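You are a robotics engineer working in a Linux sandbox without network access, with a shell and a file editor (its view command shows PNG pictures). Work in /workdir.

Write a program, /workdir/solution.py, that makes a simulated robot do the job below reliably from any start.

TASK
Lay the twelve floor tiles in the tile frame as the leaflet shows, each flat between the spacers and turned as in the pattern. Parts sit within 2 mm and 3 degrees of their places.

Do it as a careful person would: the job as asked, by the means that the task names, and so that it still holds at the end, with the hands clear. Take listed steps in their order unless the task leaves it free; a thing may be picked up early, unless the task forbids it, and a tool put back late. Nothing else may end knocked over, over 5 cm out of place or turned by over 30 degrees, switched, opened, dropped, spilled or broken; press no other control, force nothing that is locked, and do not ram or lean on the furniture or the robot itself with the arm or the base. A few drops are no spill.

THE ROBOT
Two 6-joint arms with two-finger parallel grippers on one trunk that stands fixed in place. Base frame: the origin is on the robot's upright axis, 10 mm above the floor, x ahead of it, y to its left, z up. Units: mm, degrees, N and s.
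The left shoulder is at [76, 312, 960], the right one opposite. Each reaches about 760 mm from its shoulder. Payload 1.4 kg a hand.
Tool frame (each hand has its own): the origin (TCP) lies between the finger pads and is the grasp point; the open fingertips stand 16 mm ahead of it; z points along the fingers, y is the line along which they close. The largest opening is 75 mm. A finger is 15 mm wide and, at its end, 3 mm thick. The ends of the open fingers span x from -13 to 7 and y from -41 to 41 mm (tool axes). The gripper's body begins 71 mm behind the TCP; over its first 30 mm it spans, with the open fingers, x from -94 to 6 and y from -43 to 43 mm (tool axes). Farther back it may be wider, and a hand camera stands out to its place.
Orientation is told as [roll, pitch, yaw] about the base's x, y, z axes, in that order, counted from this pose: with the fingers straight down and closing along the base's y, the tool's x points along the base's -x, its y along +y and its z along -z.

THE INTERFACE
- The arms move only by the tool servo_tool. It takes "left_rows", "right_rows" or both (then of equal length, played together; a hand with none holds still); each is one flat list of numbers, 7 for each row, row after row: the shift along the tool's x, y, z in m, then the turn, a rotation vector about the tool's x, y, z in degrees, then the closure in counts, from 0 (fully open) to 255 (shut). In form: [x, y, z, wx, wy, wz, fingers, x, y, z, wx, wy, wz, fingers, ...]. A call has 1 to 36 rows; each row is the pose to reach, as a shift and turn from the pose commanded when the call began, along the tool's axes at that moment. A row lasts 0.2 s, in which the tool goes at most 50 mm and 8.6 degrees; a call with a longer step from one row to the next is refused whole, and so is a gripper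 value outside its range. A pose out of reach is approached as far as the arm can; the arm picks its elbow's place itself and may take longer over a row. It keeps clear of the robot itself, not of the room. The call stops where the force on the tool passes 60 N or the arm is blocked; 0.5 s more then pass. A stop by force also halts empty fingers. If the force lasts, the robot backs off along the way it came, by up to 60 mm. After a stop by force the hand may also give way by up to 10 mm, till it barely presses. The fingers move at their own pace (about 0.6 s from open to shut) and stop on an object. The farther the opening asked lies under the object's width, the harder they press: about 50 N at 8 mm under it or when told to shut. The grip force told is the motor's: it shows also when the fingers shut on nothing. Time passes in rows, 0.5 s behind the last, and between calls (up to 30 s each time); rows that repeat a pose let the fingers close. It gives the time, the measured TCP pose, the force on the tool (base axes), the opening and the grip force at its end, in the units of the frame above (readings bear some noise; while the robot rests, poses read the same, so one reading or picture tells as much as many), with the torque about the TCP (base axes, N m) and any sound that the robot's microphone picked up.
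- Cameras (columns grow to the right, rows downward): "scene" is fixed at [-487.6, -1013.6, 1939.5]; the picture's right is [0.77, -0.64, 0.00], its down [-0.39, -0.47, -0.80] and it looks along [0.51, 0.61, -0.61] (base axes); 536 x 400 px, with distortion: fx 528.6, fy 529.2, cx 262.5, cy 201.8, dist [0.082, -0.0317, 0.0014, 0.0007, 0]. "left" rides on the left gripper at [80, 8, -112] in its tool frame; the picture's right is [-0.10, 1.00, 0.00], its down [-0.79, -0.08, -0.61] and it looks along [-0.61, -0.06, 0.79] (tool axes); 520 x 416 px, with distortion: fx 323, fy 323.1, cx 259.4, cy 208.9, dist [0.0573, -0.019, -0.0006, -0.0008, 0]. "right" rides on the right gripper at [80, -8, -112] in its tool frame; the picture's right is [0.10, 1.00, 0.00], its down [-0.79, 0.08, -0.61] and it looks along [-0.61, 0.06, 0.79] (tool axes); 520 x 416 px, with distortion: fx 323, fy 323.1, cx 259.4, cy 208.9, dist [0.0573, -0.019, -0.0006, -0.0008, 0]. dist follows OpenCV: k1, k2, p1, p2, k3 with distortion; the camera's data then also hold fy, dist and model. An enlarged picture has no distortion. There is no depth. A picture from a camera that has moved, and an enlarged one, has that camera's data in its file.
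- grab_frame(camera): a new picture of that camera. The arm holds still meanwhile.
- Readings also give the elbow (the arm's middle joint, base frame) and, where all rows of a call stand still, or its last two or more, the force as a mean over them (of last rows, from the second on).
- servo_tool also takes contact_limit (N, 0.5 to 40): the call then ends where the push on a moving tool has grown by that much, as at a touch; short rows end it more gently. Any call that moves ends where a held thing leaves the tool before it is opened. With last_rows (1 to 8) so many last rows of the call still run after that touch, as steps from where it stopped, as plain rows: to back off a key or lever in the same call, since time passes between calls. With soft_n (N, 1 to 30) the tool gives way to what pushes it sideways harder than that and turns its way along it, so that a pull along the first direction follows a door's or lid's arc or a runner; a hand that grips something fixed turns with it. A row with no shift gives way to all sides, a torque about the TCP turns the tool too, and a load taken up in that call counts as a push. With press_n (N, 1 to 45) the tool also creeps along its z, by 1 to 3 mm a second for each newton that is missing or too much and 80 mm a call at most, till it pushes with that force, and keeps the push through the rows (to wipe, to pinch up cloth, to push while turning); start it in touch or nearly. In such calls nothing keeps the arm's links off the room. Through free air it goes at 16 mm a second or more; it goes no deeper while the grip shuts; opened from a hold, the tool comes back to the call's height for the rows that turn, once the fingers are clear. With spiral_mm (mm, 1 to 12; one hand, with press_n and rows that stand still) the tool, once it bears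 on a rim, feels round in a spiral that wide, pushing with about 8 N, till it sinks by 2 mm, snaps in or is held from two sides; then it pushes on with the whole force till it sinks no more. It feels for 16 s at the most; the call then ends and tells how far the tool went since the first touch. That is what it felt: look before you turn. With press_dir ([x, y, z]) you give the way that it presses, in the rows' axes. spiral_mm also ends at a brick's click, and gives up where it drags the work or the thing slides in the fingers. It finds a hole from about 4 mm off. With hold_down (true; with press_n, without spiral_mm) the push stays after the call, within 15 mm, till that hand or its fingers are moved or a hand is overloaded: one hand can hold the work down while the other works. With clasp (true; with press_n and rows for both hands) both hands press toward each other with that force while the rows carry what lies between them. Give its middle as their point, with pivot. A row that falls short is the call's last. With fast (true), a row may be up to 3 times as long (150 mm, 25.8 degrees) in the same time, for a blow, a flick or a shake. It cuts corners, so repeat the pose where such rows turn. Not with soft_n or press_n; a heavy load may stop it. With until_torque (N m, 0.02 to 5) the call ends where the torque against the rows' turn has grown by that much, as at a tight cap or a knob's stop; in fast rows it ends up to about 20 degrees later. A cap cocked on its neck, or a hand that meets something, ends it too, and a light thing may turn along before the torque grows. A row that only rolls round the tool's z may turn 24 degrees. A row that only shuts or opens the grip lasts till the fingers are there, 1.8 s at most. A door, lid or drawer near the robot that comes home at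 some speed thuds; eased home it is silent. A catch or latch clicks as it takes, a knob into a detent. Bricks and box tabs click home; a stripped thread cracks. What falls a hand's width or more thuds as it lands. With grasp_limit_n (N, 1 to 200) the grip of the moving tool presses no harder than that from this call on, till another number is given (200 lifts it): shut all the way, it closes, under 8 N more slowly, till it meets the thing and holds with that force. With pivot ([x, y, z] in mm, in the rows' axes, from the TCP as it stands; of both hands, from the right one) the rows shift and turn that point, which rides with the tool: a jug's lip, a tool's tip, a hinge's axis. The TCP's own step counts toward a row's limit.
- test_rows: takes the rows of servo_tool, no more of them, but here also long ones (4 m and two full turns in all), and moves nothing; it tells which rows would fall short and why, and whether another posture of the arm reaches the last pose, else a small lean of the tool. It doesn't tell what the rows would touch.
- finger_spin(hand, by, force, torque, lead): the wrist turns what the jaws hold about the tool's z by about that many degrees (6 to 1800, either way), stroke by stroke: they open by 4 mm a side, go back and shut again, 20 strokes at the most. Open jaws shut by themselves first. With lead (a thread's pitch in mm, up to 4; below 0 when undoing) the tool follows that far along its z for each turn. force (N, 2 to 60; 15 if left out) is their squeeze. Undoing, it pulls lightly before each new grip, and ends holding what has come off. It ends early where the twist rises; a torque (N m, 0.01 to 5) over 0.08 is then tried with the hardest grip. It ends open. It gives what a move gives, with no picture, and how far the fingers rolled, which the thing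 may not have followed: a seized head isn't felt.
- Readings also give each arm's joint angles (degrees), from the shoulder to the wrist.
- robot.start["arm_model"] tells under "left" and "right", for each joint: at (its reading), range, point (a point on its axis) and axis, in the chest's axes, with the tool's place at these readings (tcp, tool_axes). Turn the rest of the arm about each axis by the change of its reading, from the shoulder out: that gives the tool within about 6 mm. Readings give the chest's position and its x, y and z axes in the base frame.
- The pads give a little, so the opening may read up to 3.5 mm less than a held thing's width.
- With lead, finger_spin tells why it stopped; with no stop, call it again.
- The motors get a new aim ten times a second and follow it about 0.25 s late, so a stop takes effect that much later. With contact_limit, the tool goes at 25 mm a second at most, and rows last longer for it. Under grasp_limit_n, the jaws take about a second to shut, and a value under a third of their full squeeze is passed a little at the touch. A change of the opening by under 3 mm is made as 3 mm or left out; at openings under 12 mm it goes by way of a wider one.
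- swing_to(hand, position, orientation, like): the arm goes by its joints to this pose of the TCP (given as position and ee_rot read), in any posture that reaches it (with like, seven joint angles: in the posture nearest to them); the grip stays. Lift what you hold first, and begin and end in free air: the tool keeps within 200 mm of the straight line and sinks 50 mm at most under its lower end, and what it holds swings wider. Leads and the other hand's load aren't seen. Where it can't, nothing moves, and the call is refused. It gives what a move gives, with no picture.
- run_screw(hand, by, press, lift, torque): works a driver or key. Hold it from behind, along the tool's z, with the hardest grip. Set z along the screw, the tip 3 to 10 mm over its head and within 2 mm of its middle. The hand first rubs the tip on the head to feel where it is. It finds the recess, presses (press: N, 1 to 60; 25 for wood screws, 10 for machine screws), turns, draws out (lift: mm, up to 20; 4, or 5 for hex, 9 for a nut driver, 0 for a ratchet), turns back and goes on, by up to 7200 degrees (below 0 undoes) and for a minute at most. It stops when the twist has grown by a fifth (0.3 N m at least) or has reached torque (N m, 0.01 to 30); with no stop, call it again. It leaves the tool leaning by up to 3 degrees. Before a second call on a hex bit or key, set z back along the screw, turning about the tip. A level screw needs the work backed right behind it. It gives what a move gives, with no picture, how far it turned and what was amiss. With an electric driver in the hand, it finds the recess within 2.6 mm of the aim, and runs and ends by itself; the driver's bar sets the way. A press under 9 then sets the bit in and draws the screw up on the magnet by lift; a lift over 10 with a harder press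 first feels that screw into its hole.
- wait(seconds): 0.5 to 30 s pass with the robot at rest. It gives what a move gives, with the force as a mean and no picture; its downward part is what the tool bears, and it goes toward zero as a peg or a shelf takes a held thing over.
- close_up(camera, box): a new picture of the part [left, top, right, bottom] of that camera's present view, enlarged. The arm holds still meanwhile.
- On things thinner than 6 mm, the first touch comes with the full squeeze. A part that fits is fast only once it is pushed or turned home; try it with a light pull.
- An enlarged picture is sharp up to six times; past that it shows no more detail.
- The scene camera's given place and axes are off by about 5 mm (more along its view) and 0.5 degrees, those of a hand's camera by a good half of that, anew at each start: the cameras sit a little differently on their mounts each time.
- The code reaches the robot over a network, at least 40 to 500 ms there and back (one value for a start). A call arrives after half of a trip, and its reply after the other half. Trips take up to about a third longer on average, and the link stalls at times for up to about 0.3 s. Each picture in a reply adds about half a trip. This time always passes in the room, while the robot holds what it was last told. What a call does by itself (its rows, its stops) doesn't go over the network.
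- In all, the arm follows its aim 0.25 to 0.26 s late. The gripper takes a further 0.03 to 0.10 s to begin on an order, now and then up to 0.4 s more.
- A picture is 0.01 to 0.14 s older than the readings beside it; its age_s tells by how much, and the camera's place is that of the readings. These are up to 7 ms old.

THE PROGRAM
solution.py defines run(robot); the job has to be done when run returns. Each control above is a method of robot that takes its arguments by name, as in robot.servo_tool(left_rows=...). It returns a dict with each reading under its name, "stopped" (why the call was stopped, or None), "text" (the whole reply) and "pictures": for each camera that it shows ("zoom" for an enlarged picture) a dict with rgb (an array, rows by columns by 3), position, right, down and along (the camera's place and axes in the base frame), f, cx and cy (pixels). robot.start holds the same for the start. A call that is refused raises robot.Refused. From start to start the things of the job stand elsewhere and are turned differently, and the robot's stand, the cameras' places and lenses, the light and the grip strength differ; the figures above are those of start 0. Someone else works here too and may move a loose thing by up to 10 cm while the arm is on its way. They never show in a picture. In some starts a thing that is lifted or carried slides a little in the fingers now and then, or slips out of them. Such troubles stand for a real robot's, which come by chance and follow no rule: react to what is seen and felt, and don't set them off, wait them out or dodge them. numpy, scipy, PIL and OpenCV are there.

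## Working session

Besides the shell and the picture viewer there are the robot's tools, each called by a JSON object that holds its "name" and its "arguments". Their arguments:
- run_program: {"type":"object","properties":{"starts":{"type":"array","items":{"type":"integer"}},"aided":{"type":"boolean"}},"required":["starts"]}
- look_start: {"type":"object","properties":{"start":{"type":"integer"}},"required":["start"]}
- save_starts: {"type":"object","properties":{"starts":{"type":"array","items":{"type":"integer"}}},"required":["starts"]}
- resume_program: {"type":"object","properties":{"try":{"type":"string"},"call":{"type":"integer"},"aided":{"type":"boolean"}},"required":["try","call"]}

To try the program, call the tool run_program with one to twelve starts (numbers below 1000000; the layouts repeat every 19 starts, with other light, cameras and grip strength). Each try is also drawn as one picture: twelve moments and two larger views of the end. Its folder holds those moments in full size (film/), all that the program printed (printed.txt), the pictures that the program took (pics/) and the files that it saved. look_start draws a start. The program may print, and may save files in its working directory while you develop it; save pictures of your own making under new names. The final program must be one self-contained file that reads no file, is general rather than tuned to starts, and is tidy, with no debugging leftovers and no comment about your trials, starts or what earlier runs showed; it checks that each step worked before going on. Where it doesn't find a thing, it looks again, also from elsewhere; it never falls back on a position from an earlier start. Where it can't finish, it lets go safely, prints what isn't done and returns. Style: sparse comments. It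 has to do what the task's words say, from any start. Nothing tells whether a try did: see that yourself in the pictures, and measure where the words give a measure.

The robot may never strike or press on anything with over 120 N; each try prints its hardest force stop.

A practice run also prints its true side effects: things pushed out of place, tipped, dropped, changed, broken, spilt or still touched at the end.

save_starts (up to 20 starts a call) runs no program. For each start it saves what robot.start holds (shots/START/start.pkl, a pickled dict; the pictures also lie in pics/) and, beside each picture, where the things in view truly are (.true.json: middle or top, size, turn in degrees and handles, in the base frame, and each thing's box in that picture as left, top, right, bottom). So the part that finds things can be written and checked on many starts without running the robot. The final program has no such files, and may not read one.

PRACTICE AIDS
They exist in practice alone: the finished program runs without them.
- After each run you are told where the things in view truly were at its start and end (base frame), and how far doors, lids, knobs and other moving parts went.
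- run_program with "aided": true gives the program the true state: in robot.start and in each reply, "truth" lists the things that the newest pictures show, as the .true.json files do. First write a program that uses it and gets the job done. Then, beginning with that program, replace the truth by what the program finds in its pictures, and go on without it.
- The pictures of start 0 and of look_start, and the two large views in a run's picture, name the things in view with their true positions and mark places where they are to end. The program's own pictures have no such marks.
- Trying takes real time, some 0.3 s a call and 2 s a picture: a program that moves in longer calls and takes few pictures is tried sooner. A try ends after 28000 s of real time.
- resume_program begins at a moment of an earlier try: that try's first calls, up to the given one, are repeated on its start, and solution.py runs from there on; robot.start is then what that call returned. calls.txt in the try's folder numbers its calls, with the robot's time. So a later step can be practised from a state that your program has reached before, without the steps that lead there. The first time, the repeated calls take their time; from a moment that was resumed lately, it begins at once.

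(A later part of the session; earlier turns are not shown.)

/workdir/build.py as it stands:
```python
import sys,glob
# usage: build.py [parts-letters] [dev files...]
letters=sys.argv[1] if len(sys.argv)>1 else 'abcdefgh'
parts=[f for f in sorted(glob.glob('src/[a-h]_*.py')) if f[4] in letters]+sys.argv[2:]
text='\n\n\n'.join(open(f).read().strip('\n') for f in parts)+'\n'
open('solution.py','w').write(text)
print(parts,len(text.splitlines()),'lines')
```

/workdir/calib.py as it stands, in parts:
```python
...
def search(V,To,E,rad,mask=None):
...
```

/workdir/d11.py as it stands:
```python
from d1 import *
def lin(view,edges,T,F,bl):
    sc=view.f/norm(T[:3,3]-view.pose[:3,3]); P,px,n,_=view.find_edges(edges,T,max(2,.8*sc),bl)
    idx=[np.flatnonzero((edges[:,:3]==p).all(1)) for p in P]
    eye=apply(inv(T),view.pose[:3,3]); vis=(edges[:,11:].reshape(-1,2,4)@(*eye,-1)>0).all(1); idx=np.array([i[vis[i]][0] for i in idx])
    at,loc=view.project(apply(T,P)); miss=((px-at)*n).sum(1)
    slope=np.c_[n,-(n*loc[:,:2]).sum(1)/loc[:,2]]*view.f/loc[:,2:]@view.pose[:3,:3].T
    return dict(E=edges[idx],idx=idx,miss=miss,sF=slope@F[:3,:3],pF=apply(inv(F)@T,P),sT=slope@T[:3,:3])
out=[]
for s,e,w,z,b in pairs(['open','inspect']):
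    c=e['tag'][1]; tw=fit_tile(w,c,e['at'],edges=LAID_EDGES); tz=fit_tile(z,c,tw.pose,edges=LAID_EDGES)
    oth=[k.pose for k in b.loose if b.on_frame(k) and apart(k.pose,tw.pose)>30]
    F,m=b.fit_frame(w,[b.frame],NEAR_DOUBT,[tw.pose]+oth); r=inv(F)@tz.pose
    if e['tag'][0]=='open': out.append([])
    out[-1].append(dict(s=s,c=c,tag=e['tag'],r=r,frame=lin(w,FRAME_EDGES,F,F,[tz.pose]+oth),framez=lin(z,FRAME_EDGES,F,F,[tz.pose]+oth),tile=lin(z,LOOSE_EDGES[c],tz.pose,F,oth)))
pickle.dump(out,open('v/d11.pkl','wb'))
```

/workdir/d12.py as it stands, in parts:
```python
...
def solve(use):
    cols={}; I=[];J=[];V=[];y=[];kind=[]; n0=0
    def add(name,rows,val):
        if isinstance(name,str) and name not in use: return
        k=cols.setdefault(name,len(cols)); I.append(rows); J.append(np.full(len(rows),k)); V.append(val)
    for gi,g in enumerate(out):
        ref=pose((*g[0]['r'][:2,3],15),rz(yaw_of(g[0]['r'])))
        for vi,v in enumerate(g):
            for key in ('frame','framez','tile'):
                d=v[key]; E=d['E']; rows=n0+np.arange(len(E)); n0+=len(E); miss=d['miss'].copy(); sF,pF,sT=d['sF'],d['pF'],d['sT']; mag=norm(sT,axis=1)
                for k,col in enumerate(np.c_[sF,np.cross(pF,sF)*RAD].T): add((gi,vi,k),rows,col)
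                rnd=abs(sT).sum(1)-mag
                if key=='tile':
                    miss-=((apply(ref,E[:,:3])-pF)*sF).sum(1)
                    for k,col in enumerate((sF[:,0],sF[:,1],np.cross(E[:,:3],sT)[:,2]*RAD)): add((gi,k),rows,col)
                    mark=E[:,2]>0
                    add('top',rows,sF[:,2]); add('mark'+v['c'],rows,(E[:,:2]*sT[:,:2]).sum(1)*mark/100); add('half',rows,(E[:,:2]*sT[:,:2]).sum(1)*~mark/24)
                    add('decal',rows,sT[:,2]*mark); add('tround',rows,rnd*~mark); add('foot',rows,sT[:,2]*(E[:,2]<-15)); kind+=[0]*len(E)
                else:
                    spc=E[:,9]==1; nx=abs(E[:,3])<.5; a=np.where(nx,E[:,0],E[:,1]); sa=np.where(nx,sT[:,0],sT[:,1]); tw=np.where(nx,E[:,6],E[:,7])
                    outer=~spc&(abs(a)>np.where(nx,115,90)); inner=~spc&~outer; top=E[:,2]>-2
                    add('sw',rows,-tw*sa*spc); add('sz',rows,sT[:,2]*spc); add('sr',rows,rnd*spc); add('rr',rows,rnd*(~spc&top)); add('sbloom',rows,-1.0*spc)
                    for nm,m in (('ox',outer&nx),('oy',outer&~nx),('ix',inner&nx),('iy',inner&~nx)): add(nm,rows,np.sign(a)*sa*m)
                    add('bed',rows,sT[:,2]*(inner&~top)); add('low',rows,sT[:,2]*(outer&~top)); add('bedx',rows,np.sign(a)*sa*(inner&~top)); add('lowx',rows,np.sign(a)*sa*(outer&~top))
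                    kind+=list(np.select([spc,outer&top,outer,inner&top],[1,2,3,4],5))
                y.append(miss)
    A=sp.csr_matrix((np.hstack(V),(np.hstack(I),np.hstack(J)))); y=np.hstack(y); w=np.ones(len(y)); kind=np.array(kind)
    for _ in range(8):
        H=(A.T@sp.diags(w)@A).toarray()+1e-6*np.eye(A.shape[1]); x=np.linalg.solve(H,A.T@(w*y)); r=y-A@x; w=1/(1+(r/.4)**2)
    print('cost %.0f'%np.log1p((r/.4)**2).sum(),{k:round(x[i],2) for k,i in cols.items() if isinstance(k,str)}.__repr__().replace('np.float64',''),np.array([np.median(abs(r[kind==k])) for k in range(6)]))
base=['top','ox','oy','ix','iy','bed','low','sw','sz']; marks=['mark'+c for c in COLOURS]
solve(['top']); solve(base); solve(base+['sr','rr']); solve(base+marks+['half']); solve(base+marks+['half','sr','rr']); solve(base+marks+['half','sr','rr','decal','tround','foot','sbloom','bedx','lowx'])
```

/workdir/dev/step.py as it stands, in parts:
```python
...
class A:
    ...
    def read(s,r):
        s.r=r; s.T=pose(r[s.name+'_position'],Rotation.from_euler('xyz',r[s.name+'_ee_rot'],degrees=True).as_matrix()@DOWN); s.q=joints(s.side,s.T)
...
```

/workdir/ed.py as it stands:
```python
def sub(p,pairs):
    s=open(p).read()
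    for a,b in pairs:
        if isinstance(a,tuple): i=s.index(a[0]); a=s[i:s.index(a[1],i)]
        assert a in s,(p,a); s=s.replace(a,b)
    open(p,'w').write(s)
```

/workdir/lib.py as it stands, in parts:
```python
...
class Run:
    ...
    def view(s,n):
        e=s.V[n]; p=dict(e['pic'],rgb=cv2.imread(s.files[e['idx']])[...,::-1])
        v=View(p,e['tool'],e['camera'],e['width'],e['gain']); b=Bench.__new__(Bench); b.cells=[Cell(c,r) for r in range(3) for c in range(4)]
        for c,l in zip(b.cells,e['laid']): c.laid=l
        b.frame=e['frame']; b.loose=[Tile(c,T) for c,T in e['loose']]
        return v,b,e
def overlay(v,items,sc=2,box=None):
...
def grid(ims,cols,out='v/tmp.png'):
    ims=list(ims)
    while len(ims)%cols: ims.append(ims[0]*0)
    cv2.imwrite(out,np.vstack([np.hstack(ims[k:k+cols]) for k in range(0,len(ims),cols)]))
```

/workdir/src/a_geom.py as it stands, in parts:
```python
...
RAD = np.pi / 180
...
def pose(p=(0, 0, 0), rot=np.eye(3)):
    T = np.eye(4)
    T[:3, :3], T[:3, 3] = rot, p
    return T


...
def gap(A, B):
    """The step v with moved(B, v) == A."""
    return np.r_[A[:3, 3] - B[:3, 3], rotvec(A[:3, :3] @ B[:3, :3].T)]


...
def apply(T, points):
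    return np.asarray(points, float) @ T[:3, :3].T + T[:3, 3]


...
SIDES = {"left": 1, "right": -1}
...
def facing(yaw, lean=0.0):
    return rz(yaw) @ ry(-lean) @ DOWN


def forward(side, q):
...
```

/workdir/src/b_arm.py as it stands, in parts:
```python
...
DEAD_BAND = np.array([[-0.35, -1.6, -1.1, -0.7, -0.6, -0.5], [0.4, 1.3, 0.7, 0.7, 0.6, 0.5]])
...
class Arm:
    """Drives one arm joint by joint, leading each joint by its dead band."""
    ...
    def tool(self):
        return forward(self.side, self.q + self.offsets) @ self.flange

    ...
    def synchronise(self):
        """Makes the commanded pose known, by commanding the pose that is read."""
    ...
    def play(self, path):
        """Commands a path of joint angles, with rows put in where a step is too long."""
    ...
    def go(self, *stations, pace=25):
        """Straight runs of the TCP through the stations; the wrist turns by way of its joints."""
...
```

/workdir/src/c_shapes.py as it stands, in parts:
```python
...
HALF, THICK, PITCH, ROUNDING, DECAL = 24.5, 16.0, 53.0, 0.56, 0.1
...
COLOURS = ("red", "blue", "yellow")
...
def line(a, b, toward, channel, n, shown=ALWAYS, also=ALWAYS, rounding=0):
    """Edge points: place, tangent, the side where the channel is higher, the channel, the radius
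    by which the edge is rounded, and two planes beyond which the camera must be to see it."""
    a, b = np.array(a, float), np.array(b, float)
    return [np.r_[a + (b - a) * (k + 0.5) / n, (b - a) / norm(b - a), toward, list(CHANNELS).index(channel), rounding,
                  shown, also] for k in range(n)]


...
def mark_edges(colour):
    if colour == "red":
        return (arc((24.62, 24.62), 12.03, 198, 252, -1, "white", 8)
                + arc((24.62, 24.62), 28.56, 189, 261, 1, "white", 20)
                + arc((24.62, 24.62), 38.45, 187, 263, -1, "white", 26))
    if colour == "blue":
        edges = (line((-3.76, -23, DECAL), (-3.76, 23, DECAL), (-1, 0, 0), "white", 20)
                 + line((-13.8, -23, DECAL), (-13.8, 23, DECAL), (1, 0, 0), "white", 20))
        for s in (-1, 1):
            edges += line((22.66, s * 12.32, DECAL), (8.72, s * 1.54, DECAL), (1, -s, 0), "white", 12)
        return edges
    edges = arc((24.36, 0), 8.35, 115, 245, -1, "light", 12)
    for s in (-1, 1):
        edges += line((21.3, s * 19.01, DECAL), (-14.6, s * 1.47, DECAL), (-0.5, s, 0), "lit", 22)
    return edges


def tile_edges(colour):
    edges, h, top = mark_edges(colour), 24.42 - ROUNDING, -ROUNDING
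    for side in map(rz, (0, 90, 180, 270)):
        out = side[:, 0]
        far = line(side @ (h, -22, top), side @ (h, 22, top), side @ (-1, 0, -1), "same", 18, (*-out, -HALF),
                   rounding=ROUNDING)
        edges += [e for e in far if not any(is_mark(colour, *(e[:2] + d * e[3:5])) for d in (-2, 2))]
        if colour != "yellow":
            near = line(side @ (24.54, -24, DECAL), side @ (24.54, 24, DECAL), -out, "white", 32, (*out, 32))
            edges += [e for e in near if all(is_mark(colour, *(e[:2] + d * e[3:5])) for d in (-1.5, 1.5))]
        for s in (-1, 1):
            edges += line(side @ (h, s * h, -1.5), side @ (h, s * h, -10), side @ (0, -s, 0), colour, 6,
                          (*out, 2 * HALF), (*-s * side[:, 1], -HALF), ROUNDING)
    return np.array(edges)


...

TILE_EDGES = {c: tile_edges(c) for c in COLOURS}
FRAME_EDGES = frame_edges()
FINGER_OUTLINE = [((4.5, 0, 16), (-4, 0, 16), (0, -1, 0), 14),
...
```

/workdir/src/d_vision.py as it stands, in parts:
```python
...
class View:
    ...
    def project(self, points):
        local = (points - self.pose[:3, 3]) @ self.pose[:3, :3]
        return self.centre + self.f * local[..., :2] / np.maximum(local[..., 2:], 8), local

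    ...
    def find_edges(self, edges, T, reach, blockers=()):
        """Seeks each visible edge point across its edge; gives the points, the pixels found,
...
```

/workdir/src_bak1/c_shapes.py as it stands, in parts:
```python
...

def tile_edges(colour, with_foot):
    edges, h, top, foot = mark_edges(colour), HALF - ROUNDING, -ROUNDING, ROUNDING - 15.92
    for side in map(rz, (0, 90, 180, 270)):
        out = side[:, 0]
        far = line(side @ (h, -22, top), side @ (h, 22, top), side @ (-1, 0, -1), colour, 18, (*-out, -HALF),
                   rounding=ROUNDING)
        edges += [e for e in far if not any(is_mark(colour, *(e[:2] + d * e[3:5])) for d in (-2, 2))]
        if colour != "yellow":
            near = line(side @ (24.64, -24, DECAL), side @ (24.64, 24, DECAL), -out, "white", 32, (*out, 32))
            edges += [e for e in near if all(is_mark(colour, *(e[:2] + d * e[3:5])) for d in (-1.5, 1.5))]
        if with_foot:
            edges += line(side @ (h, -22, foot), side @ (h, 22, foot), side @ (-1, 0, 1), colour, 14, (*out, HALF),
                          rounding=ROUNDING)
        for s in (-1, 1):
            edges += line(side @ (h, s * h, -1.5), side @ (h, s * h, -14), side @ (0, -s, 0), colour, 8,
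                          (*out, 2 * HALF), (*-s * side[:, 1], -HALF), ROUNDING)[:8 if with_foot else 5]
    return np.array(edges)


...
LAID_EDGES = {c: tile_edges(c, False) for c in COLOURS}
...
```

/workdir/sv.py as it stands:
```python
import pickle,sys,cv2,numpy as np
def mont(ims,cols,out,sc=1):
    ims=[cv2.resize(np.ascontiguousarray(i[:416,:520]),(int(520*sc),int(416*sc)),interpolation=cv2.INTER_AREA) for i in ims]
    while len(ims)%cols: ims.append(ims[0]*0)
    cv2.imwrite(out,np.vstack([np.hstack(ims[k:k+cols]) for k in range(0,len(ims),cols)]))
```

```bash
cd /workdir && python3 -c "
from lib import *
for d in glob.glob('runs/017*'): Run(d)
"; for s in 3 6 0 11 4 13; do echo "== $s $(tail -1 runs/017_start$s/trace.txt | grep -o 'real.*')"; awk '/fill /{cell=$NF} /^.......... *pick  / || / pick  /{hold=$(NF-2) $(NF-1) $NF} /-> insert/{r=($0~/True/)?"T":"f"; key=cell hold; if(key!=last){printf " %s%s:",cell,hold; last=key}; printf r}' runs/017_start$s/trace.txt; echo; done
```

```text
== 3 real 1146 cpu 56
 cell00(R,3,33):T cell10(R,2,38):T cell20(L,2,28):ffT cell30(L,2,22):fT cell01(R,3,22):T cell11(R,3,28):T cell21(L,1,22):T cell31(L,1,8):T cell02(R,0,8):T cell12(R,0,16):T cell22(L,3,16):T cell32(L,0,0):T
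== 6 real 7324 cpu 256
 cell00(R,3,38):T cell10(L,2,38):ffffffffffffffffffffffffffffffT cell20(L,2,33):T cell30(L,2,28):T cell01(R,3,28):T cell11(R,3,33):T cell21(L,0,28):T cell31(L,0,22):T cell02(R,3,0):fT cell12(R,0,22):T cell22(L,3,22):T cell32(L,1,16):T
== 0 real 3226 cpu 99
 cell30(L,1,0):T cell20(L,1,0):T cell10(L,1,0):T cell00(L,0,0):T cell31(L,2,0):fT cell21(L,1,0):T cell11(L,0,0):T cell01(R,0,28):ffffT cell32(L,1,0):T cell22(L,0,0):T cell12(L,3,0):fT cell02(R,1,16):fffff cell02(L,0,0):T
== 11 real 1130 cpu 60
 cell30(L,1,0):T cell00(R,3,22):T cell10(L,3,0):T cell20(L,3,0):T cell01(R,3,16):T cell11(L,3,0):T cell21(R,2,33):T cell31(L,2,0):fffT cell02(R,0,0):T cell12(R,0,16):T cell22(R,1,22):T cell32(L,1,0):T
== 4 real 4469 cpu 156
 cell00(L,1,0):T cell10(L,1,0):T cell20(L,2,0):fffT cell30(L,0,0):fffT cell01(L,3,8):T cell11(L,2,0):T cell21(L,3,0):fffT cell31(L,3,16):fffT cell02(L,0,0):T cell12(L,0,33):ffT cell22(L,0,0):ffffffffffffffffffffffffffffffffffffffT cell32(R,1,28):T
== 13 real 1370 cpu 53
 cell00(L,0,0):T cell10(L,1,0):T cell20(L,3,0):T cell30(L,1,0):T cell01(L,3,8):T cell11(L,3,0):T cell21(L,0,0):T cell31(L,0,22):fT cell02(R,1,16):T cell12(R,1,28):T cell22(L,1,0):fffT cell32(L,1,33):T
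```

```bash
cd /workdir && cat > ins.sh <<'EOF'
#!/bin/bash
# ins.sh RUN cell nlines
awk -v c=$2 '/fill /{on=($NF==c)} on' runs/$1/trace.txt | grep "sight_cell\|sink\|insert\|settle" | tr -s ' ' | sed 's/-> //; s/sight_cell off//' | sed -n "${4:-4},${3:-30}p"
EOF
chmod +x ins.sh; ./ins.sh 017_start6 cell10 44; echo; ./ins.sh 017_start4 cell22 44
```

```text
[ 174]  [11.82 5.25 25.45 -0.21 -2.33 -0.64] tips -7.5
[ 185] settle calls=10 2.37
[ 188]  [-0.98 -3.96 7.85 -0.52 0.00 0.37] tips -7.5
[ 198] settle calls=10 2.48
[ 200]  [ 0.94 1.63 4.92 1.14 -0.42 -0.36] tips -7.4
[ 210] settle calls=10 4.01
[ 212]  [ 0.87 -1.80 4.88 0.28 -0.39 -0.08] tips -7.5
[ 222] settle calls=10 4.92
[ 224]  [ 1.89 -1.08 3.88 0.55 -0.59 -0.03] tips -7.5
[ 234] settle calls=10 3.61
[ 236]  [ 1.18 -0.22 4.06 0.82 -0.45 -0.14] tips -7.5
[ 246] settle calls=10 4.25
[ 248]  [ 1.35 -1.38 4.21 0.41 -0.40 -0.03] tips -7.5
[ 258] settle calls=10 3.30
[ 258] insert False calls=72
[ 262]  [ 1.32 -5.73 21.23 -1.09 -0.07 -0.07] tips -7.5
[ 271] settle calls=8 0.98
[ 274]  [ 1.47 -2.60 10.61 -0.14 -0.53 -0.34] tips -7.5
[ 284] settle calls=10 5.71
[ 286]  [ 1.58 -1.35 5.29 0.28 -0.60 0.01] tips -7.5
[ 296] settle calls=10 4.93
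[ 298]  [ 8.97 -0.88 8.34 0.24 -1.57 0.98] tips -10.1
[ 308] settle calls=10 3.79
[ 310]  [-6.93 1.89 7.16 0.19 1.40 -1.05] tips -7.5
[ 320] settle calls=10 3.64
[ 322]  [ 0.15 -1.41 4.58 0.12 -0.13 -0.17] tips -7.5
[ 332] settle calls=10 4.29
[ 334]  [ 1.39 -1.18 4.58 0.41 -0.44 0.26] tips -7.5
[ 344] settle calls=10 4.03
[ 344] insert False calls=72
[ 348]  [ 3.55 -4.69 14.85 -0.86 -0.95 -0.04] tips -7.5
[ 354] settle calls=5 0.55
[ 357]  [ 1.25 -3.03 13.52 -0.27 -0.25 0.16] tips -7.5
[ 367] settle calls=10 5.09
[ 369]  [ 0.11 -0.40 7.43 0.34 -0.07 -0.12] tips -7.4
[ 379] settle calls=10 4.11
[ 381]  [ 8.82 -1.66 9.09 -0.06 -1.17 1.24] tips -10.5
[ 391] settle calls=10 5.13
[ 393]  [ 1.11 0.83 8.60 0.09 0.85 -0.99] tips -10.4
[ 403] settle calls=10 5.28
[ 405]  [ 0.69 0.06 8.81 -0.17 0.94 1.39] tips -10.7

[1040] settle calls=0 0.33
[1063] settle calls=1 0.50
[1065] settle calls=1 0.72
[1073]  [ 0.38 7.52 28.53 0.44 -1.18 -0.21] tips -8.8
[1075] settle calls=1 0.67
[1078]  [-1.35 2.76 11.57 0.41 -0.44 0.01] tips -8.8
[1082] settle calls=4 1.07
[1084]  [ 0.20 -2.74 9.99 -0.99 -0.95 0.12] tips -8.7
[1085] settle calls=1 0.97
[1087]  [-0.57 -2.38 10.21 -0.82 -0.74 0.16] tips -8.8
[1088] sink 8.7 [-0.50 0.29 -1.50]
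[1089] sink 7.2 [ 0.00 -0.10 -0.00]
[1090] sink 7.2 [ 0.20 0.50 -0.00]
[1092]  [-0.24 -2.05 9.30 -0.58 -0.85 0.21] tips -8.8
[1092] insert False calls=16
[1096]  [-1.73 2.32 25.39 -0.16 -0.10 0.03] tips -8.9
[1097] settle calls=0 0.87
[1100]  [-1.96 2.27 11.52 0.07 -0.14 0.08] tips -8.9
[1104] settle calls=4 0.88
[1106]  [-0.32 -2.60 10.14 -1.28 -0.17 -0.11] tips -8.9
[1107] sink 8.6 [-0.89 -0.11 -1.60]
[1108] sink 7.0 [0.10 0.20 0.00]
[1109] sink 7.0 [-0.10 -0.00 -0.00]
[1111]  [-0.40 -2.19 9.18 -0.86 -0.14 -0.02] tips -8.9
[1111] insert False calls=13
[1115]  [-1.46 2.32 23.07 0.28 0.14 0.36] tips -8.9
[1117] settle calls=1 0.33
[1120]  [-2.14 2.74 10.85 0.11 -0.29 -0.20] tips -8.8
[1121] settle calls=1 0.83
[1123]  [-1.07 -2.37 9.51 -1.09 -0.10 -0.28] tips -8.9
[1125] settle calls=2 0.95
[1127]  [-0.29 -2.95 9.29 -1.10 -0.35 0.30] tips -8.8
[1128] sink 7.8 [-0.10 0.30 -1.00]
[1129] sink 6.8 [-0.00 0.20 0.00]
[1130] sink 6.8 [0.00 0.00 0.00]
[1132]  [-0.31 -2.81 8.98 -1.08 -0.33 0.30] tips -8.8
[1132] insert False calls=14
[1136]  [-3.48 2.05 25.17 0.03 0.31 -0.16] tips -8.9
[1138] settle calls=1 0.27
[1141]  [ 1.11 2.57 10.13 -0.03 -0.87 0.22] tips -8.8
[1143] settle calls=2 0.99
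```

```bash
cd /workdir && awk '{n=substr($0,2,4)+0} n>=150&&n<=400' runs/017_start6/trace.txt | grep "REPLY\|learn\|plan" | cut -c1-330 | head -8; grep -c REPLY runs/017_start*/trace.txt; sed -n 200,203p runs/017_start6/calls.txt | cut -c1-400; python3 - <<'EOF'
from lib import *
R=Run('017_start6'); ims=[]
for n in (187,199,211,223,235,247,297): print(n,R.V[n]['q'],R.V[n]['tool'][:3,3])
for n in (223,224,297,298):
    v,b,e=R.view(n); c,H=R.V[max(k for k in R.V if k<=n+12)]['held']; ims.append(overlay(v,[(TILE_EDGES[c],v.tool@H,[])],1))
grid(ims,2)
EOF
```

```text
[ 154]    -> plan (blue<[503.51 249.70 764.97] y175.5 t1.1> 0.97, (L, 2, 38), None)
[ 174]    learn left True [-6.35 -8.01 -1.43 -0.11  0.66 -0.25]
runs/017_start0/trace.txt:2
runs/017_start11/trace.txt:0
runs/017_start13/trace.txt:0
runs/017_start3/trace.txt:0
runs/017_start4/trace.txt:0
runs/017_start6/trace.txt:0
200 479.3 s close_up
201 482.4 s servo_tool
202 485.1 s servo_tool
203 487.7 s servo_tool
187 [-31.50  64.67  53.10  23.35  20.90  28.01] [607.45  28.35 788.57]
199 [-31.27  64.65  53.48  22.87  19.05  28.38] [606.61  25.36 786.24]
211 [-31.37  64.76  53.27  23.33  20.08  28.34] [606.37  27.74 786.00]
223 [-31.46  64.66  53.70  23.01  19.92  28.63] [605.31  26.53 784.99]
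235 [-31.37  64.66  53.64  22.92  19.67  28.59] [606.00  26.43 785.33]
247 [-31.44  64.62  53.74  22.95  20.01  28.44] [605.60  27.02 785.28]
297 [-31.51  64.77  52.95  23.67  19.79  28.76] [605.61  25.30 787.04]
```

View /workdir/v/tmp.png

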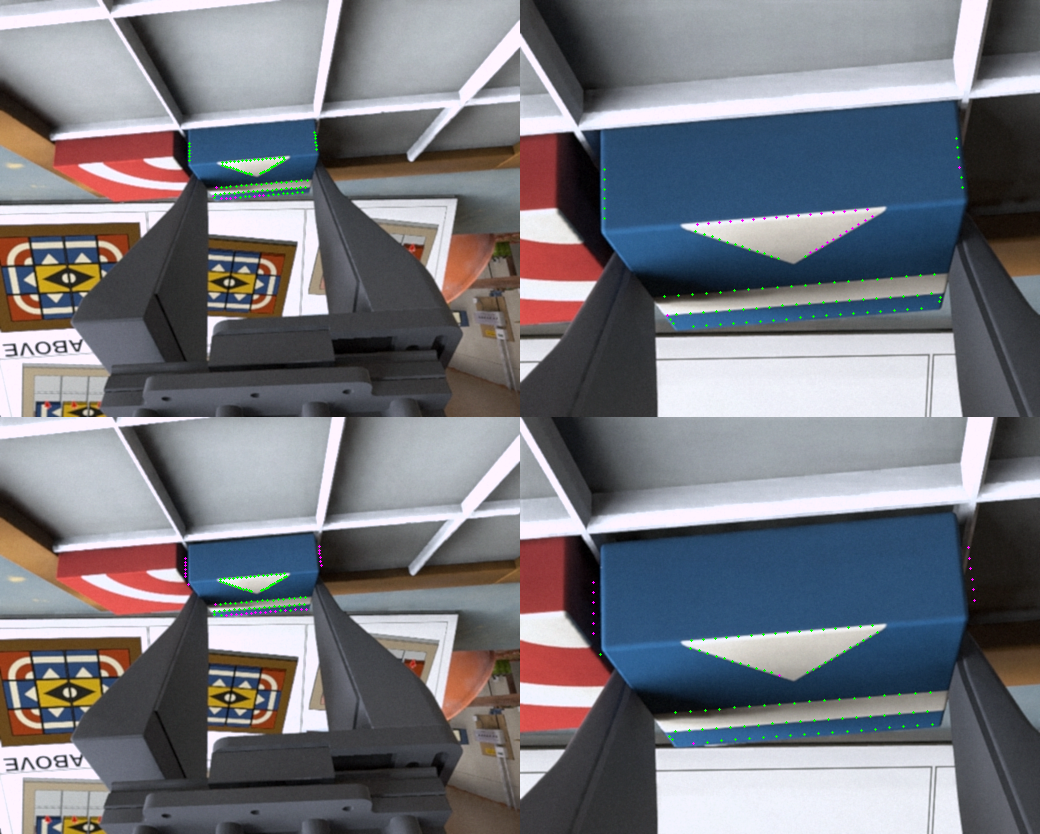

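```bash
cd /workdir && python3 - <<'EOF'
from ed import sub
sub('src/c_shapes.py',[
("def tile_edges(colour):","def tile_edges(colour, with_foot):"),
("edges, h, top = mark_edges(colour), 24.42 - ROUNDING, -ROUNDING","edges, h, top, foot = mark_edges(colour), 24.42 - ROUNDING, -ROUNDING, ROUNDING - 15.92"),
(("        for s in (-1, 1):\n            edges += line(side @ (h, s * h","    return np.array(edges)"),'''        if with_foot:
            edges += line(side @ (h, -22, foot), side @ (h, 22, foot), side @ (-1, 0, 1), colour, 14, (*out, 2 * HALF),
                          rounding=ROUNDING)
        for s in (-1, 1):
            edges += line(side @ (h, s * h, -1.5), side @ (h, s * h, -14), side @ (0, -s, 0), colour, 14,
                          (*out, 2 * HALF), (*-s * side[:, 1], -HALF), ROUNDING)[:14 if with_foot else 7]
'''),
("TILE_EDGES = {c: tile_edges(c) for c in COLOURS}\n","TILE_EDGES = {c: tile_edges(c, False) for c in COLOURS}\nHELD_EDGES = {c: tile_edges(c, True) for c in COLOURS}\n"),
])
sub('d11.py',[(",edges=LAID_EDGES",""),("LOOSE_EDGES","HELD_EDGES")])
sub('d12.py',[("add('decal',rows,sT[:,2]*mark);","sg=np.where(E[:,9]==2,1,-1); add('mthick',rows,sg*abs(sT[:,2])*mark); add('mgrow',rows,sg*norm(sT[:,:2],axis=1)*mark); add('mbloom',rows,-1.0*mark); add('near',rows,(E[:,:2]*sT[:,:2]).sum(1)/24*mark*(E[:,14]==32)); add('decal',rows,sT[:,2]*mark);"),
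(("solve(['top']);","\n"),"solve(['top']); solve(['top','mthick','mgrow','decal']); solve(['top','mthick','mgrow','decal','mbloom','near','half','tround','foot']+marks)")])
EOF
python3 d11.py && python3 d12.py; python3 - <<'EOF'
from lib import *
R=Run('017_start6')
v,b,e=R.view(224); c,H=R.V[235]['held']; T=v.tool@H
P,px,n,due=v.find_edges(HELD_EDGES[c],T,5); m=((px-v.project(apply(T,P))[0])*n).sum(1); print(v.f/150)
for p,k in list(zip(P,m))[::5]: print(p.round(0),round(k,1),end='; ')
EOF
```

```text
cost 23740 {'top': (-0.08)} [0.14 0.21 0.11 0.13 0.13 0.14]
cost 23690 {'top': (-0.07), 'mthick': (0.01), 'mgrow': (-0.01), 'decal': (-0.02)} [0.14 0.21 0.11 0.13 0.13 0.14]
cost 23652 {'top': (-0.05), 'markred': (0.06), 'half': (0.02), 'mthick': (0.01), 'mgrow': (-0.01), 'mbloom': (0.04), 'near': (0.0), 'decal': (-0.04), 'tround': (0.08), 'foot': (-0.03), 'markblue': (0.03), 'markyellow': (0.18)} [0.14 0.21 0.11 0.13 0.13 0.14]
6.211333333333334
[ -4.00 -22.00   0.00] 0.1; [ -4.00 -10.00   0.00] 0.1; [-4.00  1.00  0.00] 0.0; [-4.00 13.00  0.00] 0.1; [-14.00 -22.00   0.00] -0.2; [-14.00 -10.00   0.00] -0.1; [-14.00   1.00   0.00] -0.1; [-14.00  13.00   0.00] 0.0; [ 22.00 -12.00   0.00] -1.5; [16.00 -7.00  0.00] -1.2; [10.00 -3.00  0.00] -0.9; [19.00  9.00  0.00] -0.5; [13.00  5.00  0.00] -0.5; [ 25.00 -10.00   0.00] -1.2; [25.00 -2.00  0.00] -1.3; [25.00  5.00  0.00] -1.4; [ 24.00 -20.00 -15.00] 2.8; [ 24.00  -5.00 -15.00] 0.1; [ 24.00  11.00 -15.00] 0.6; [ 24.00 -24.00  -3.00] 0.2; [ 24.00 -24.00  -7.00] 1.2; [ 24.00 -24.00 -12.00] 0.8; [24.00 24.00 -4.00] 0.1; [24.00 24.00 -8.00] -0.0; [ 24.00  24.00 -13.00] 0.4; [-24.00  21.00  -1.00] -0.0; [-24.00   9.00  -1.00] 0.0; [-24.00  -4.00  -1.00] 0.2; [-24.00 -16.00  -1.00] 0.3; 
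```

```bash
cd /workdir && cat > st.py <<'EOF'
import sys,re,glob,numpy as np
num=lambda s:np.array([float(x) for x in re.findall(r'-?\d+\.\d+',s)])
ok=[]
for d in sorted(glob.glob(f'runs/{sys.argv[1]}*')):
    L=open(d+'/trace.txt').read().split('\n'); cnt={}; sights=[]; sunk=False; pre=None
    for l in L:
        if ' fill ' in l: cell=l.split()[-1]
        if re.search(r'\] +pick ',l): hold=l[l.rindex('('):].replace(' ','')
        if 'sight_cell' in l: sights.append(num(l))
        if '] ' in l and ' sink ' in l and not sunk: sunk=True; pre=sights[-1]
        if '-> insert' in l:
            calls=l.split('=')[-1]
            if 'True' in l: ok.append((int(calls),*sights[-1]))
            else:
                cnt[cell]=cnt.get(cell,0)+1
                if cnt[cell]<=2: print(d[9:],l[1:5],cell,hold,calls,*((pre[:3].round(1),'->',sights[-1].round(1)) if sunk else ('no settle',sights[-1].round(1))))
            sunk=False
ok=np.array(ok); np.set_printoptions(precision=1,suppress=True); print(len(ok)); print(np.percentile(ok,[0,10,50,90,100],axis=0))
EOF
python3 st.py 017 | tr -s ' '
```

```text
start0 308 cell31 (L,2,0) 22 [-0.1 2.6 9.9] -> [ 0.1 2.3 8.9 1. 0. 0.1 -9.2]
start0 601 cell01 (R,0,28) 72 no settle [-0.2 0.6 5.7 -2.2 -0.1 -0.1 -8. ]
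start0 689 cell01 (R,0,28) 72 no settle [-1.6 2.1 6.1 -1.1 0.6 -0. -8. ]
start0 1148 cell12 (L,3,0) 11 [ 3.2 -0.8 10.6] -> [ 2. -0.2 8.1 -0. -0.4 0.1 -8. ]
start0 1297 cell02 (R,1,16) 72 no settle [-2. 2.6 8.1 1.6 0.2 0.2 -8.6]
start0 1385 cell02 (R,1,16) 72 no settle [-0.9 3.2 9.1 1.9 -0.5 0.2 -8.5]
start11 417 cell31 (L,2,0) 11 [0.4 1.8 9.6] -> [ 0.3 1.5 8.9 0.6 -0.7 -0.2 -8.5]
start11 443 cell31 (L,2,0) 20 [ 0.3 2.7 10. ] -> [ 0.3 2.2 8.8 0.9 -0.1 0. -8.5]
start13 484 cell31 (L,0,22) 14 [0.2 1.9 8.6] -> [ 0.2 1.9 8.6 0.8 -0.6 0.1 -8.1]
start13 714 cell22 (L,1,0) 12 [ 2.7 -0.6 10.2] -> [ 1.6 -0.5 8.3 -0.4 -0.6 -0.1 -8.3]
start13 737 cell22 (L,1,0) 17 [ 3.3 -1.1 10. ] -> [ 2.4 -0.8 8. 0.5 -0.8 0.1 -8.3]
start3 212 cell20 (L,2,28) 18 [-0.9 1.2 9.3] -> [-0.7 1.2 8.9 0.7 -0.2 0. -8.3]
start3 236 cell20 (L,2,28) 18 [-1.8 1.8 11.8] -> [-1.9 1.8 9.7 0.6 -0.2 -0.2 -8.2]
start3 296 cell30 (L,2,22) 14 [-1.7 1.2 11.3] -> [-0.9 0.7 7.8 1. -0.3 0.3 -7.7]
start4 223 cell20 (L,2,0) 32 [-0.1 2.1 9.4] -> [-0. 1.9 8.9 0.9 0.2 0.1 -8.7]
start4 257 cell20 (L,2,0) 27 [-0.6 2.5 10.2] -> [-0.4 2. 9.2 0.6 0.2 0.3 -8.8]
start4 338 cell30 (L,0,0) 13 [ 0.2 3. 10.3] -> [ 0.1 1.7 8.2 -0.1 -0.1 -0.2 -7.9]
start4 359 cell30 (L,0,0) 15 [0.2 2.8 9.2] -> [ 0.2 2. 7.7 0.8 0.4 -0.2 -8.1]
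start4 641 cell21 (L,3,0) 54 [ 3. -0.8 9.8] -> [ 3.3 -0.9 9.7 0.2 -0.7 -0.1 -9.3]
start4 683 cell21 (L,3,0) 35 [ 3.1 -0.5 10. ] -> [ 3. -0.4 9.7 -0.5 -0.6 0.4 -9.2]
start4 772 cell31 (L,3,16) 11 [ 2.7 -0.3 9.8] -> [ 1.9 -0.2 8.4 -0.4 -0.1 -0.1 -7.7]
start4 803 cell31 (L,3,16) 25 [ 2.3 -0.2 8.8] -> [ 2. -0.1 8.2 -0.2 -0.8 0. -7.8]
start4 972 cell12 (L,0,33) 29 [-0.6 -2.2 9.6] -> [-0.6 -2.2 9.2 -0.5 0. -0.4 -8.8]
start4 990 cell12 (L,0,33) 12 [-0.6 -2.2 9.8] -> [-0.4 -1.9 9.3 -0.5 -0.7 -0.2 -8.8]
start4 1092 cell22 (L,0,0) 16 [-0.6 -2.4 10.2] -> [-0.2 -2. 9.3 -0.6 -0.8 0.2 -8.8]
start4 1111 cell22 (L,0,0) 13 [-0.3 -2.6 10.1] -> [-0.4 -2.2 9.2 -0.9 -0.1 -0. -8.9]
start6 258 cell10 (L,2,38) 72 no settle [ 1.4 -1.4 4.2 0.4 -0.4 -0. -7.5]
start6 344 cell10 (L,2,38) 72 no settle [ 1.4 -1.2 4.6 0.4 -0.4 0.3 -7.5]
start6 3338 cell02 (R,3,0) 21 [2.2 1. 9.6] -> [ 1.9 0.9 9. 0.1 -0.7 -0. -8.7]
72
[[ 9. -1.2 -2.4 0.2 -1.4 -1.1 -0.5 -9.4]
 [11. -0.6 -0.8 1.2 -0.6 -0.5 -0.2 -9. ]
 [16. -0.1 -0.2 2.5 0. -0.1 0. -8. ]
 [29. 0.6 0.7 3.3 0.5 0.4 0.2 -7.1]
 [53. 1.4 1.3 4.4 0.8 0.8 0.7 -0.6]]
```

```bash
cd /workdir && cat > dev/band.py <<'EOF'
import pickle
def run(robot):
    out=[]
    for name in SIDES:
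        a=Arm(robot,name); home=a.tool
        for x,y,lean in ((330,200,0),(450,200,0),(520,150,10),(520,0,25),(600,30,38),(430,-120,30)):
            T=pose((x,y*a.side,845),facing(np.arctan2(y*a.side-300*a.side,x-60)/RAD,lean))
            try:
                a.go(T); q0=a.q.copy(); rec=dict(arm=name,q=q0,x=(x,y,lean),ramp=[],creep=[])
                mid=DEAD_BAND.mean(0)
                for s in (-1,1):
                    for j in ([0,1,4],[2,3,5]):
                        m=np.isin(np.arange(6),j); q1=a.q.copy(); seq=[]
                        for k in np.arange(0.6,2.6,0.2):
                            aim=q1+np.where(m,DEAD_BAND[int(s>0)]*k,mid); a.play([aim]*3); seq.append((aim-q1,a.q-q1))
                            if (abs(a.q-q1)[m]>.3).all() or abs(a.q-q1).max()>1.5: break
                        aim=a.q+mid; q2=a.q.copy(); a.play([aim]*2); rec['creep'].append((s,j,np.array(seq),a.q-q2))
                out.append(rec)
            except Setback as e: print(e)
        a.go(home)
    pickle.dump(out,open('band.pkl','wb'))
EOF
python3 build.py abcdefg dev/band.py
```

```text
['src/a_geom.py', 'src/b_arm.py', 'src/c_shapes.py', 'src/d_vision.py', 'src/e_bench.py', 'src/f_plan.py', 'src/g_job.py', 'dev/band.py'] 1305 lines
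```

{"name": "run_program", "arguments": {"starts": [6,0]}}

```text
start 6: the program ran to its end; ended at 612 s after 408 calls; force stops 0; side effects: none; picture: runs/018_start6/film.png
truly, at the start (base frame, mm): tile frame middle [559.0, 44.0, 751.0], turned 91.0 degrees; red corner tile middle [579.0, -300.0, 760.0], turned 156.0 degrees; blue border tile middle [534.0, 342.0, 760.0], turned 161.0 degrees; blue border tile middle [545.0, -378.0, 760.0], turned 167.0 degrees; red corner tile middle [521.0, 425.0, 760.0], turned 25.0 degrees; blue border tile middle [511.0, 243.0, 760.0], turned -94.0 degrees; yellow centre tile middle [523.0, -457.0, 760.0], turned -17.0 degrees; yellow centre tile middle [600.0, 318.0, 760.0], turned -5.0 degrees; blue border tile middle [488.0, -277.0, 760.0], turned 77.0 degrees; red corner tile middle [444.0, -435.0, 760.0], turned -106.0 degrees; blue border tile middle [607.0, 399.0, 760.0], turned 176.0 degrees; blue border tile middle [466.0, -356.0, 760.0], turned -17.0 degrees; red corner tile middle [593.0, 236.0, 760.0], turned -5.0 degrees; second tile board middle [505.0, -367.0, 746.0], turned -105.0 degrees; first tile board middle [559.0, 321.0, 746.0], turned -95.0 degrees
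truly, at the end (base frame, mm): tile frame middle [559.0, 44.0, 751.0], turned 91.0 degrees; red corner tile middle [579.0, -300.0, 760.0], turned 156.0 degrees; blue border tile middle [534.0, 342.0, 760.0], turned 161.0 degrees; blue border tile middle [545.0, -378.0, 760.0], turned 167.0 degrees; red corner tile middle [521.0, 425.0, 760.0], turned 25.0 degrees; blue border tile middle [511.0, 243.0, 760.0], turned -94.0 degrees; yellow centre tile middle [523.0, -457.0, 760.0], turned -17.0 degrees; yellow centre tile middle [600.0, 318.0, 760.0], turned -5.0 degrees; blue border tile middle [488.0, -277.0, 760.0], turned 77.0 degrees; red corner tile middle [444.0, -435.0, 760.0], turned -106.0 degrees; blue border tile middle [607.0, 399.0, 760.0], turned 176.0 degrees; blue border tile middle [466.0, -356.0, 760.0], turned -17.0 degrees; red corner tile middle [593.0, 236.0, 760.0], turned -5.0 degrees; second tile board middle [505.0, -367.0, 746.0], turned -105.0 degrees; first tile board middle [559.0, 321.0, 746.0], turned -95.0 degrees

start 0: the program ran to its end; ended at 515 s after 419 calls; force stops 0; side effects: none; picture: runs/018_start0/film.png
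truly, at the start (base frame, mm): tile frame middle [469.0, 175.0, 741.0], turned -96.0 degrees; red corner tile middle [530.0, -110.0, 750.0], turned -1.0 degrees; blue border tile middle [430.0, 487.0, 750.0], turned -89.0 degrees; blue border tile middle [531.0, -191.0, 750.0], turned -177.0 degrees; red corner tile middle [428.0, 569.0, 750.0], turned 0.0 degrees; blue border tile middle [432.0, 405.0, 750.0], turned -88.0 degrees; yellow centre tile middle [532.0, -273.0, 750.0], turned -1.0 degrees; yellow centre tile middle [512.0, 489.0, 750.0], turned 1.0 degrees; blue border tile middle [448.0, -110.0, 750.0], turned 93.0 degrees; red corner tile middle [464.0, -277.0, 750.0], turned 168.0 degrees; blue border tile middle [510.0, 571.0, 750.0], turned -178.0 degrees; blue border tile middle [449.0, -192.0, 750.0], turned -1.0 degrees; red corner tile middle [514.0, 407.0, 750.0], turned 1.0 degrees; first tile board middle [471.0, 488.0, 736.0], turned -89.0 degrees; second tile board middle [490.0, -192.0, 736.0], turned -89.0 degrees
truly, at the end (base frame, mm): tile frame middle [469.0, 175.0, 741.0], turned -96.0 degrees; red corner tile middle [530.0, -110.0, 750.0], turned -1.0 degrees; blue border tile middle [430.0, 487.0, 750.0], turned -89.0 degrees; blue border tile middle [531.0, -191.0, 750.0], turned -177.0 degrees; red corner tile middle [428.0, 569.0, 750.0], turned 0.0 degrees; blue border tile middle [432.0, 405.0, 750.0], turned -88.0 degrees; yellow centre tile middle [532.0, -273.0, 750.0], turned -1.0 degrees; yellow centre tile middle [512.0, 489.0, 750.0], turned 1.0 degrees; blue border tile middle [448.0, -110.0, 750.0], turned 93.0 degrees; red corner tile middle [464.0, -277.0, 750.0], turned 168.0 degrees; blue border tile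 middle [510.0, 571.0, 750.0], turned -178.0 degrees; blue border tile middle [449.0, -192.0, 750.0], turned -1.0 degrees; red corner tile middle [514.0, 407.0, 750.0], turned 1.0 degrees; first tile board middle [471.0, 488.0, 736.0], turned -89.0 degrees; second tile board middle [490.0, -192.0, 736.0], turned -89.0 degrees
```

```bash
cd /workdir && python3 - <<'EOF'
import pickle,numpy as np
np.set_printoptions(precision=1,suppress=True,linewidth=200)
for s in (6,0):
  for r in pickle.load(open(f'runs/018_start{s}/band.pkl','rb')):
    t=''
    for j in (1,2,3):
        t+=f' | j{j}'
        for sg,js,seq,back in r['creep']:
            if j in js:
                m=np.flatnonzero(abs(seq[:,1,j])>.08)
                t+=(' %5.2f/%5.2f'%(seq[m[0],0,j],seq[-1,0,j]-seq[-1,1,j]) if len(m) else '  none %5.2f'%seq[-1,0,j])+('*' if abs(back[j])>.08 else ' ')
    print(s,r['arm'][0],r['q'][1:3],t)
EOF
```

```text
6 l [ 20.3 112.7]  | j1 -0.96/-1.21   1.04/ 1.29* | j2 -1.10/-0.78   0.56/ 0.53  | j3 -0.56/-0.54   0.70/ 0.44*
6 l [43.7 74.8]  | j1 -1.60/-1.25   1.30/ 1.42  | j2 -0.66/-0.74*  0.42/ 0.11  | j3 -0.42/-0.63*  0.42/ 0.58 
6 l [54.2 55. ]  | j1 -0.96/-1.88   1.56/ 0.96* | j2 -0.66/-0.85*  0.42/ 0.75* | j3 -0.70/-0.82*  0.42/ 0.21*
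6 l [55.  55.1]  | j1 -2.24/-1.93*  0.78/ 1.69* | j2 -0.66/ 0.02   0.42/ 0.40* | j3 -0.84/-0.28   0.70/ 0.79*
6 l [57.3 55.8]  | j1 -1.60/-1.52*  1.56/ 1.75* | j2 -0.66/-1.05   0.42/-0.03* | j3 -0.56/-0.06   0.70/ 0.92 
6 l [52.7 61.1]  | j1 -0.96/-1.87   0.78/ 1.70  | j2 -0.66/-0.86   0.42/ 0.38  | j3 -0.56/-0.72   0.42/ 0.51 
6 r [ 20.4 112.7]  | j1 -0.96/-1.26   1.30/ 1.18* | j2 -0.88/-1.09   0.56/ 0.11  | j3 -0.70/-0.55*  0.42/ 0.42*
6 r [43.2 75.5]  | j1 -1.60/-1.15   0.78/ 1.46* | j2 -1.54/-0.92   0.42/ 0.07* | j3 -0.56/-0.80   0.42/ 0.37 
6 r [53.9 55.4]  | j1 -1.92/-1.59*  2.08/ 1.79* | j2 -0.66/-0.91*  0.56/ 0.29  | j3 -0.56/-0.67   0.56/ 0.19 
6 r [55.  55.2]  | j1 -2.24/-1.87*  1.30/ 1.89* | j2 -0.88/-0.24*  0.42/-0.93  | j3 -0.84/-0.76   0.42/ 0.57 
6 r [57.2 55.8]  | j1 -1.28/-1.94   0.78/ 1.65* | j2 -0.66/-1.43*  0.42/-0.30  | j3 -0.42/-0.54   0.98/ 0.97 
6 r [52.5 61.9]  | j1 -1.60/-1.43*  1.04/ 1.59* | j2 -1.32/-1.26*  0.42/-0.29* | j3 -0.56/-0.37   0.42/ 1.03*
0 l [ 20.5 112.6]  | j1 -1.28/-1.05*  0.78/ 1.25  | j2 -1.10/-0.53   0.84/ 0.56  | j3 -0.56/-0.87   0.70/ 0.60*
0 l [43.4 75.5]  | j1 -0.96/-1.40*  1.04/ 1.79* | j2 -0.66/-1.25*  0.42/ 0.10  | j3 -0.42/-0.54*  0.42/ 0.66*
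0 l [54.2 55. ]  | j1 -1.28/-1.32*  1.82/ 1.52* | j2 -1.10/-0.93*  0.42/ 0.13  | j3 -0.98/-0.85*  1.12/ 0.93 
0 l [55.2 55.2]  | j1 -1.28/-1.57*  1.56/ 1.07* | j2 -0.66/-1.02*  0.42/ 0.32* | j3 -0.42/-0.73*  0.42/ 0.69 
0 l [57.5 55.5]  | j1 -1.92/-1.62*  0.78/ 1.21* | j2 -1.10/-0.58   0.56/ 0.47  | j3 -0.70/-0.76   0.98/ 0.84 
0 l [52.2 61.8]  | j1 -2.56/-2.31*  1.30/ 0.90  | j2 -0.88/ 0.17   0.42/ 0.81* | j3 -0.56/-0.95   0.42/ 0.49*
0 r [ 20.4 112.6]  | j1 -1.60/-1.20*  1.04/ 0.88* | j2 -1.32/-0.90   0.56/ 0.45* | j3 -0.56/-0.57   0.42/ 0.36*
0 r [43.7 74.8]  | j1 -1.60/-1.30*  0.78/ 1.16* | j2 -1.32/-0.75*  0.42/ 0.03  | j3 -0.42/-0.75*  0.42/ 0.67 
0 r [54.  55.6]  | j1 -1.92/-1.47   0.78/ 1.85* | j2 -0.66/-0.61*  0.42/-0.01* | j3 -0.42/-0.24*  0.56/ 0.92*
0 r [54.9 55.8]  | j1 -0.96/-0.95   0.78/ 1.94  | j2 -0.66/-1.67*  0.42/-1.04* | j3 -0.42/ 0.24*  0.42/ 0.83 
0 r [56.6 56.9]  | j1 -1.28/-1.24*  0.78/ 1.88  | j2 -0.66/-1.88*  0.42/-0.86* | j3 -0.42/ 0.49*  0.42/ 0.76*
0 r [51.9 62.8]  | j1 -1.28/-1.11   0.78/ 2.24* | j2 -1.10/-2.25   0.42/-0.66* | j3 -0.56/ 0.01   0.42/ 0.77 
```

```bash
cd /workdir && cat > dev/band.py <<'EOF'
np.set_printoptions(precision=2,suppress=True,floatmode='fixed')
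def run(robot):
    a=Arm(robot,'right'); home=a.tool; rng=np.random.default_rng(0)
    P=lambda x,y,lean:pose((x,y*a.side,880),facing(np.arctan2(y*a.side-300*a.side,x-60)/RAD,lean))
    T=P(520,0,25); q0=a.solve(T)
    def band(tag):
        e=[]
        for s in (1,-1,1):
            st=a.aim; goal=q0+s*np.array([1.5,3,2.5,2,2,2]); a.play([st+(goal-st)*k for k in np.r_[np.linspace(.1,1,12),1,1]]); e.append(a.aim-a.q)
        mid=(e[1]+e[2])/2; print(tag,mid,(e[2]-e[1])[1:4]/2,gap(forward(a.side,q0+mid),forward(a.side,q0))[:3])
    a.go(T); band('first'); band('again')
    a.synchronise(); band('sync')
    for k in range(30): a.play([q0+rng.normal(size=6)*.1]*2)
    band('30small')
    for k in range(30): a.play([q0+rng.normal(size=6)*.6]*3)
    band('30mid')
    for k in range(4): a.go(P(350,400,0)); a.go(T)
    band('8long')
    a.synchronise(); band('sync'); a.synchronise(); band('sync')
    a.go(home)
EOF
python3 build.py abcdefg dev/band.py
```

```text
['src/a_geom.py', 'src/b_arm.py', 'src/c_shapes.py', 'src/d_vision.py', 'src/e_bench.py', 'src/f_plan.py', 'src/g_job.py', 'dev/band.py'] 1304 lines
```

{"name": "run_program", "arguments": {"starts": [0]}}

```text
start 0: the program ran to its end; ended at 210 s after 108 calls; force stops 0; side effects: none; picture: runs/019_start0/film.png
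truly, at the start (base frame, mm): tile frame middle [469.0, 175.0, 741.0], turned -96.0 degrees; red corner tile middle [530.0, -110.0, 750.0], turned -1.0 degrees; blue border tile middle [430.0, 487.0, 750.0], turned -89.0 degrees; blue border tile middle [531.0, -191.0, 750.0], turned -177.0 degrees; red corner tile middle [428.0, 569.0, 750.0], turned 0.0 degrees; blue border tile middle [432.0, 405.0, 750.0], turned -88.0 degrees; yellow centre tile middle [532.0, -273.0, 750.0], turned -1.0 degrees; yellow centre tile middle [512.0, 489.0, 750.0], turned 1.0 degrees; blue border tile middle [448.0, -110.0, 750.0], turned 93.0 degrees; red corner tile middle [464.0, -277.0, 750.0], turned 168.0 degrees; blue border tile middle [510.0, 571.0, 750.0], turned -178.0 degrees; blue border tile middle [449.0, -192.0, 750.0], turned -1.0 degrees; red corner tile middle [514.0, 407.0, 750.0], turned 1.0 degrees; first tile board middle [471.0, 488.0, 736.0], turned -89.0 degrees; second tile board middle [490.0, -192.0, 736.0], turned -89.0 degrees
truly, at the end (base frame, mm): tile frame middle [469.0, 175.0, 741.0], turned -96.0 degrees; red corner tile middle [530.0, -110.0, 750.0], turned -1.0 degrees; blue border tile middle [430.0, 487.0, 750.0], turned -89.0 degrees; blue border tile middle [531.0, -191.0, 750.0], turned -177.0 degrees; red corner tile middle [428.0, 569.0, 750.0], turned 0.0 degrees; blue border tile middle [432.0, 405.0, 750.0], turned -88.0 degrees; yellow centre tile middle [532.0, -273.0, 750.0], turned -1.0 degrees; yellow centre tile middle [512.0, 489.0, 750.0], turned 1.0 degrees; blue border tile middle [448.0, -110.0, 750.0], turned 93.0 degrees; red corner tile middle [464.0, -277.0, 750.0], turned 168.0 degrees; blue border tile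 middle [510.0, 571.0, 750.0], turned -178.0 degrees; blue border tile middle [449.0, -192.0, 750.0], turned -1.0 degrees; red corner tile middle [514.0, 407.0, 750.0], turned 1.0 degrees; first tile board middle [471.0, 488.0, 736.0], turned -89.0 degrees; second tile board middle [490.0, -192.0, 736.0], turned -89.0 degrees
first [ 0.01 -0.27  0.01 -0.21  0.01 -0.05] [1.72 0.47 0.85] [0.92 0.81 2.71]
again [ 0.01  0.09 -0.84  0.42 -0.14 -0.05] [1.43 1.07 0.40] [1.42 0.59 3.29]
sync [-0.04 -0.28 -0.01 -0.19  0.01 -0.05] [1.84 0.38 1.02] [1.15 0.39 2.85]
30small [-0.03 -0.28 -0.29 -0.01 -0.03 -0.01] [1.45 0.98 0.62] [1.52 0.56 4.15]
30mid [ 0.04 -0.12 -0.10  0.05 -0.11  0.02] [1.67 0.27 0.71] [0.30 0.21 1.57]
8long [-0.03 -0.36 -0.25 -0.26  0.02  0.08] [1.54 0.64 0.78] [2.32 1.18 5.02]
sync [ 0.01  0.03 -0.52  0.06 -0.01 -0.00] [1.36 1.02 0.42] [1.50 1.01 2.47]
sync [ 0.02 -0.16 -0.16  0.00 -0.08 -0.00] [1.77 0.20 0.83] [0.77 0.40 2.39]
```

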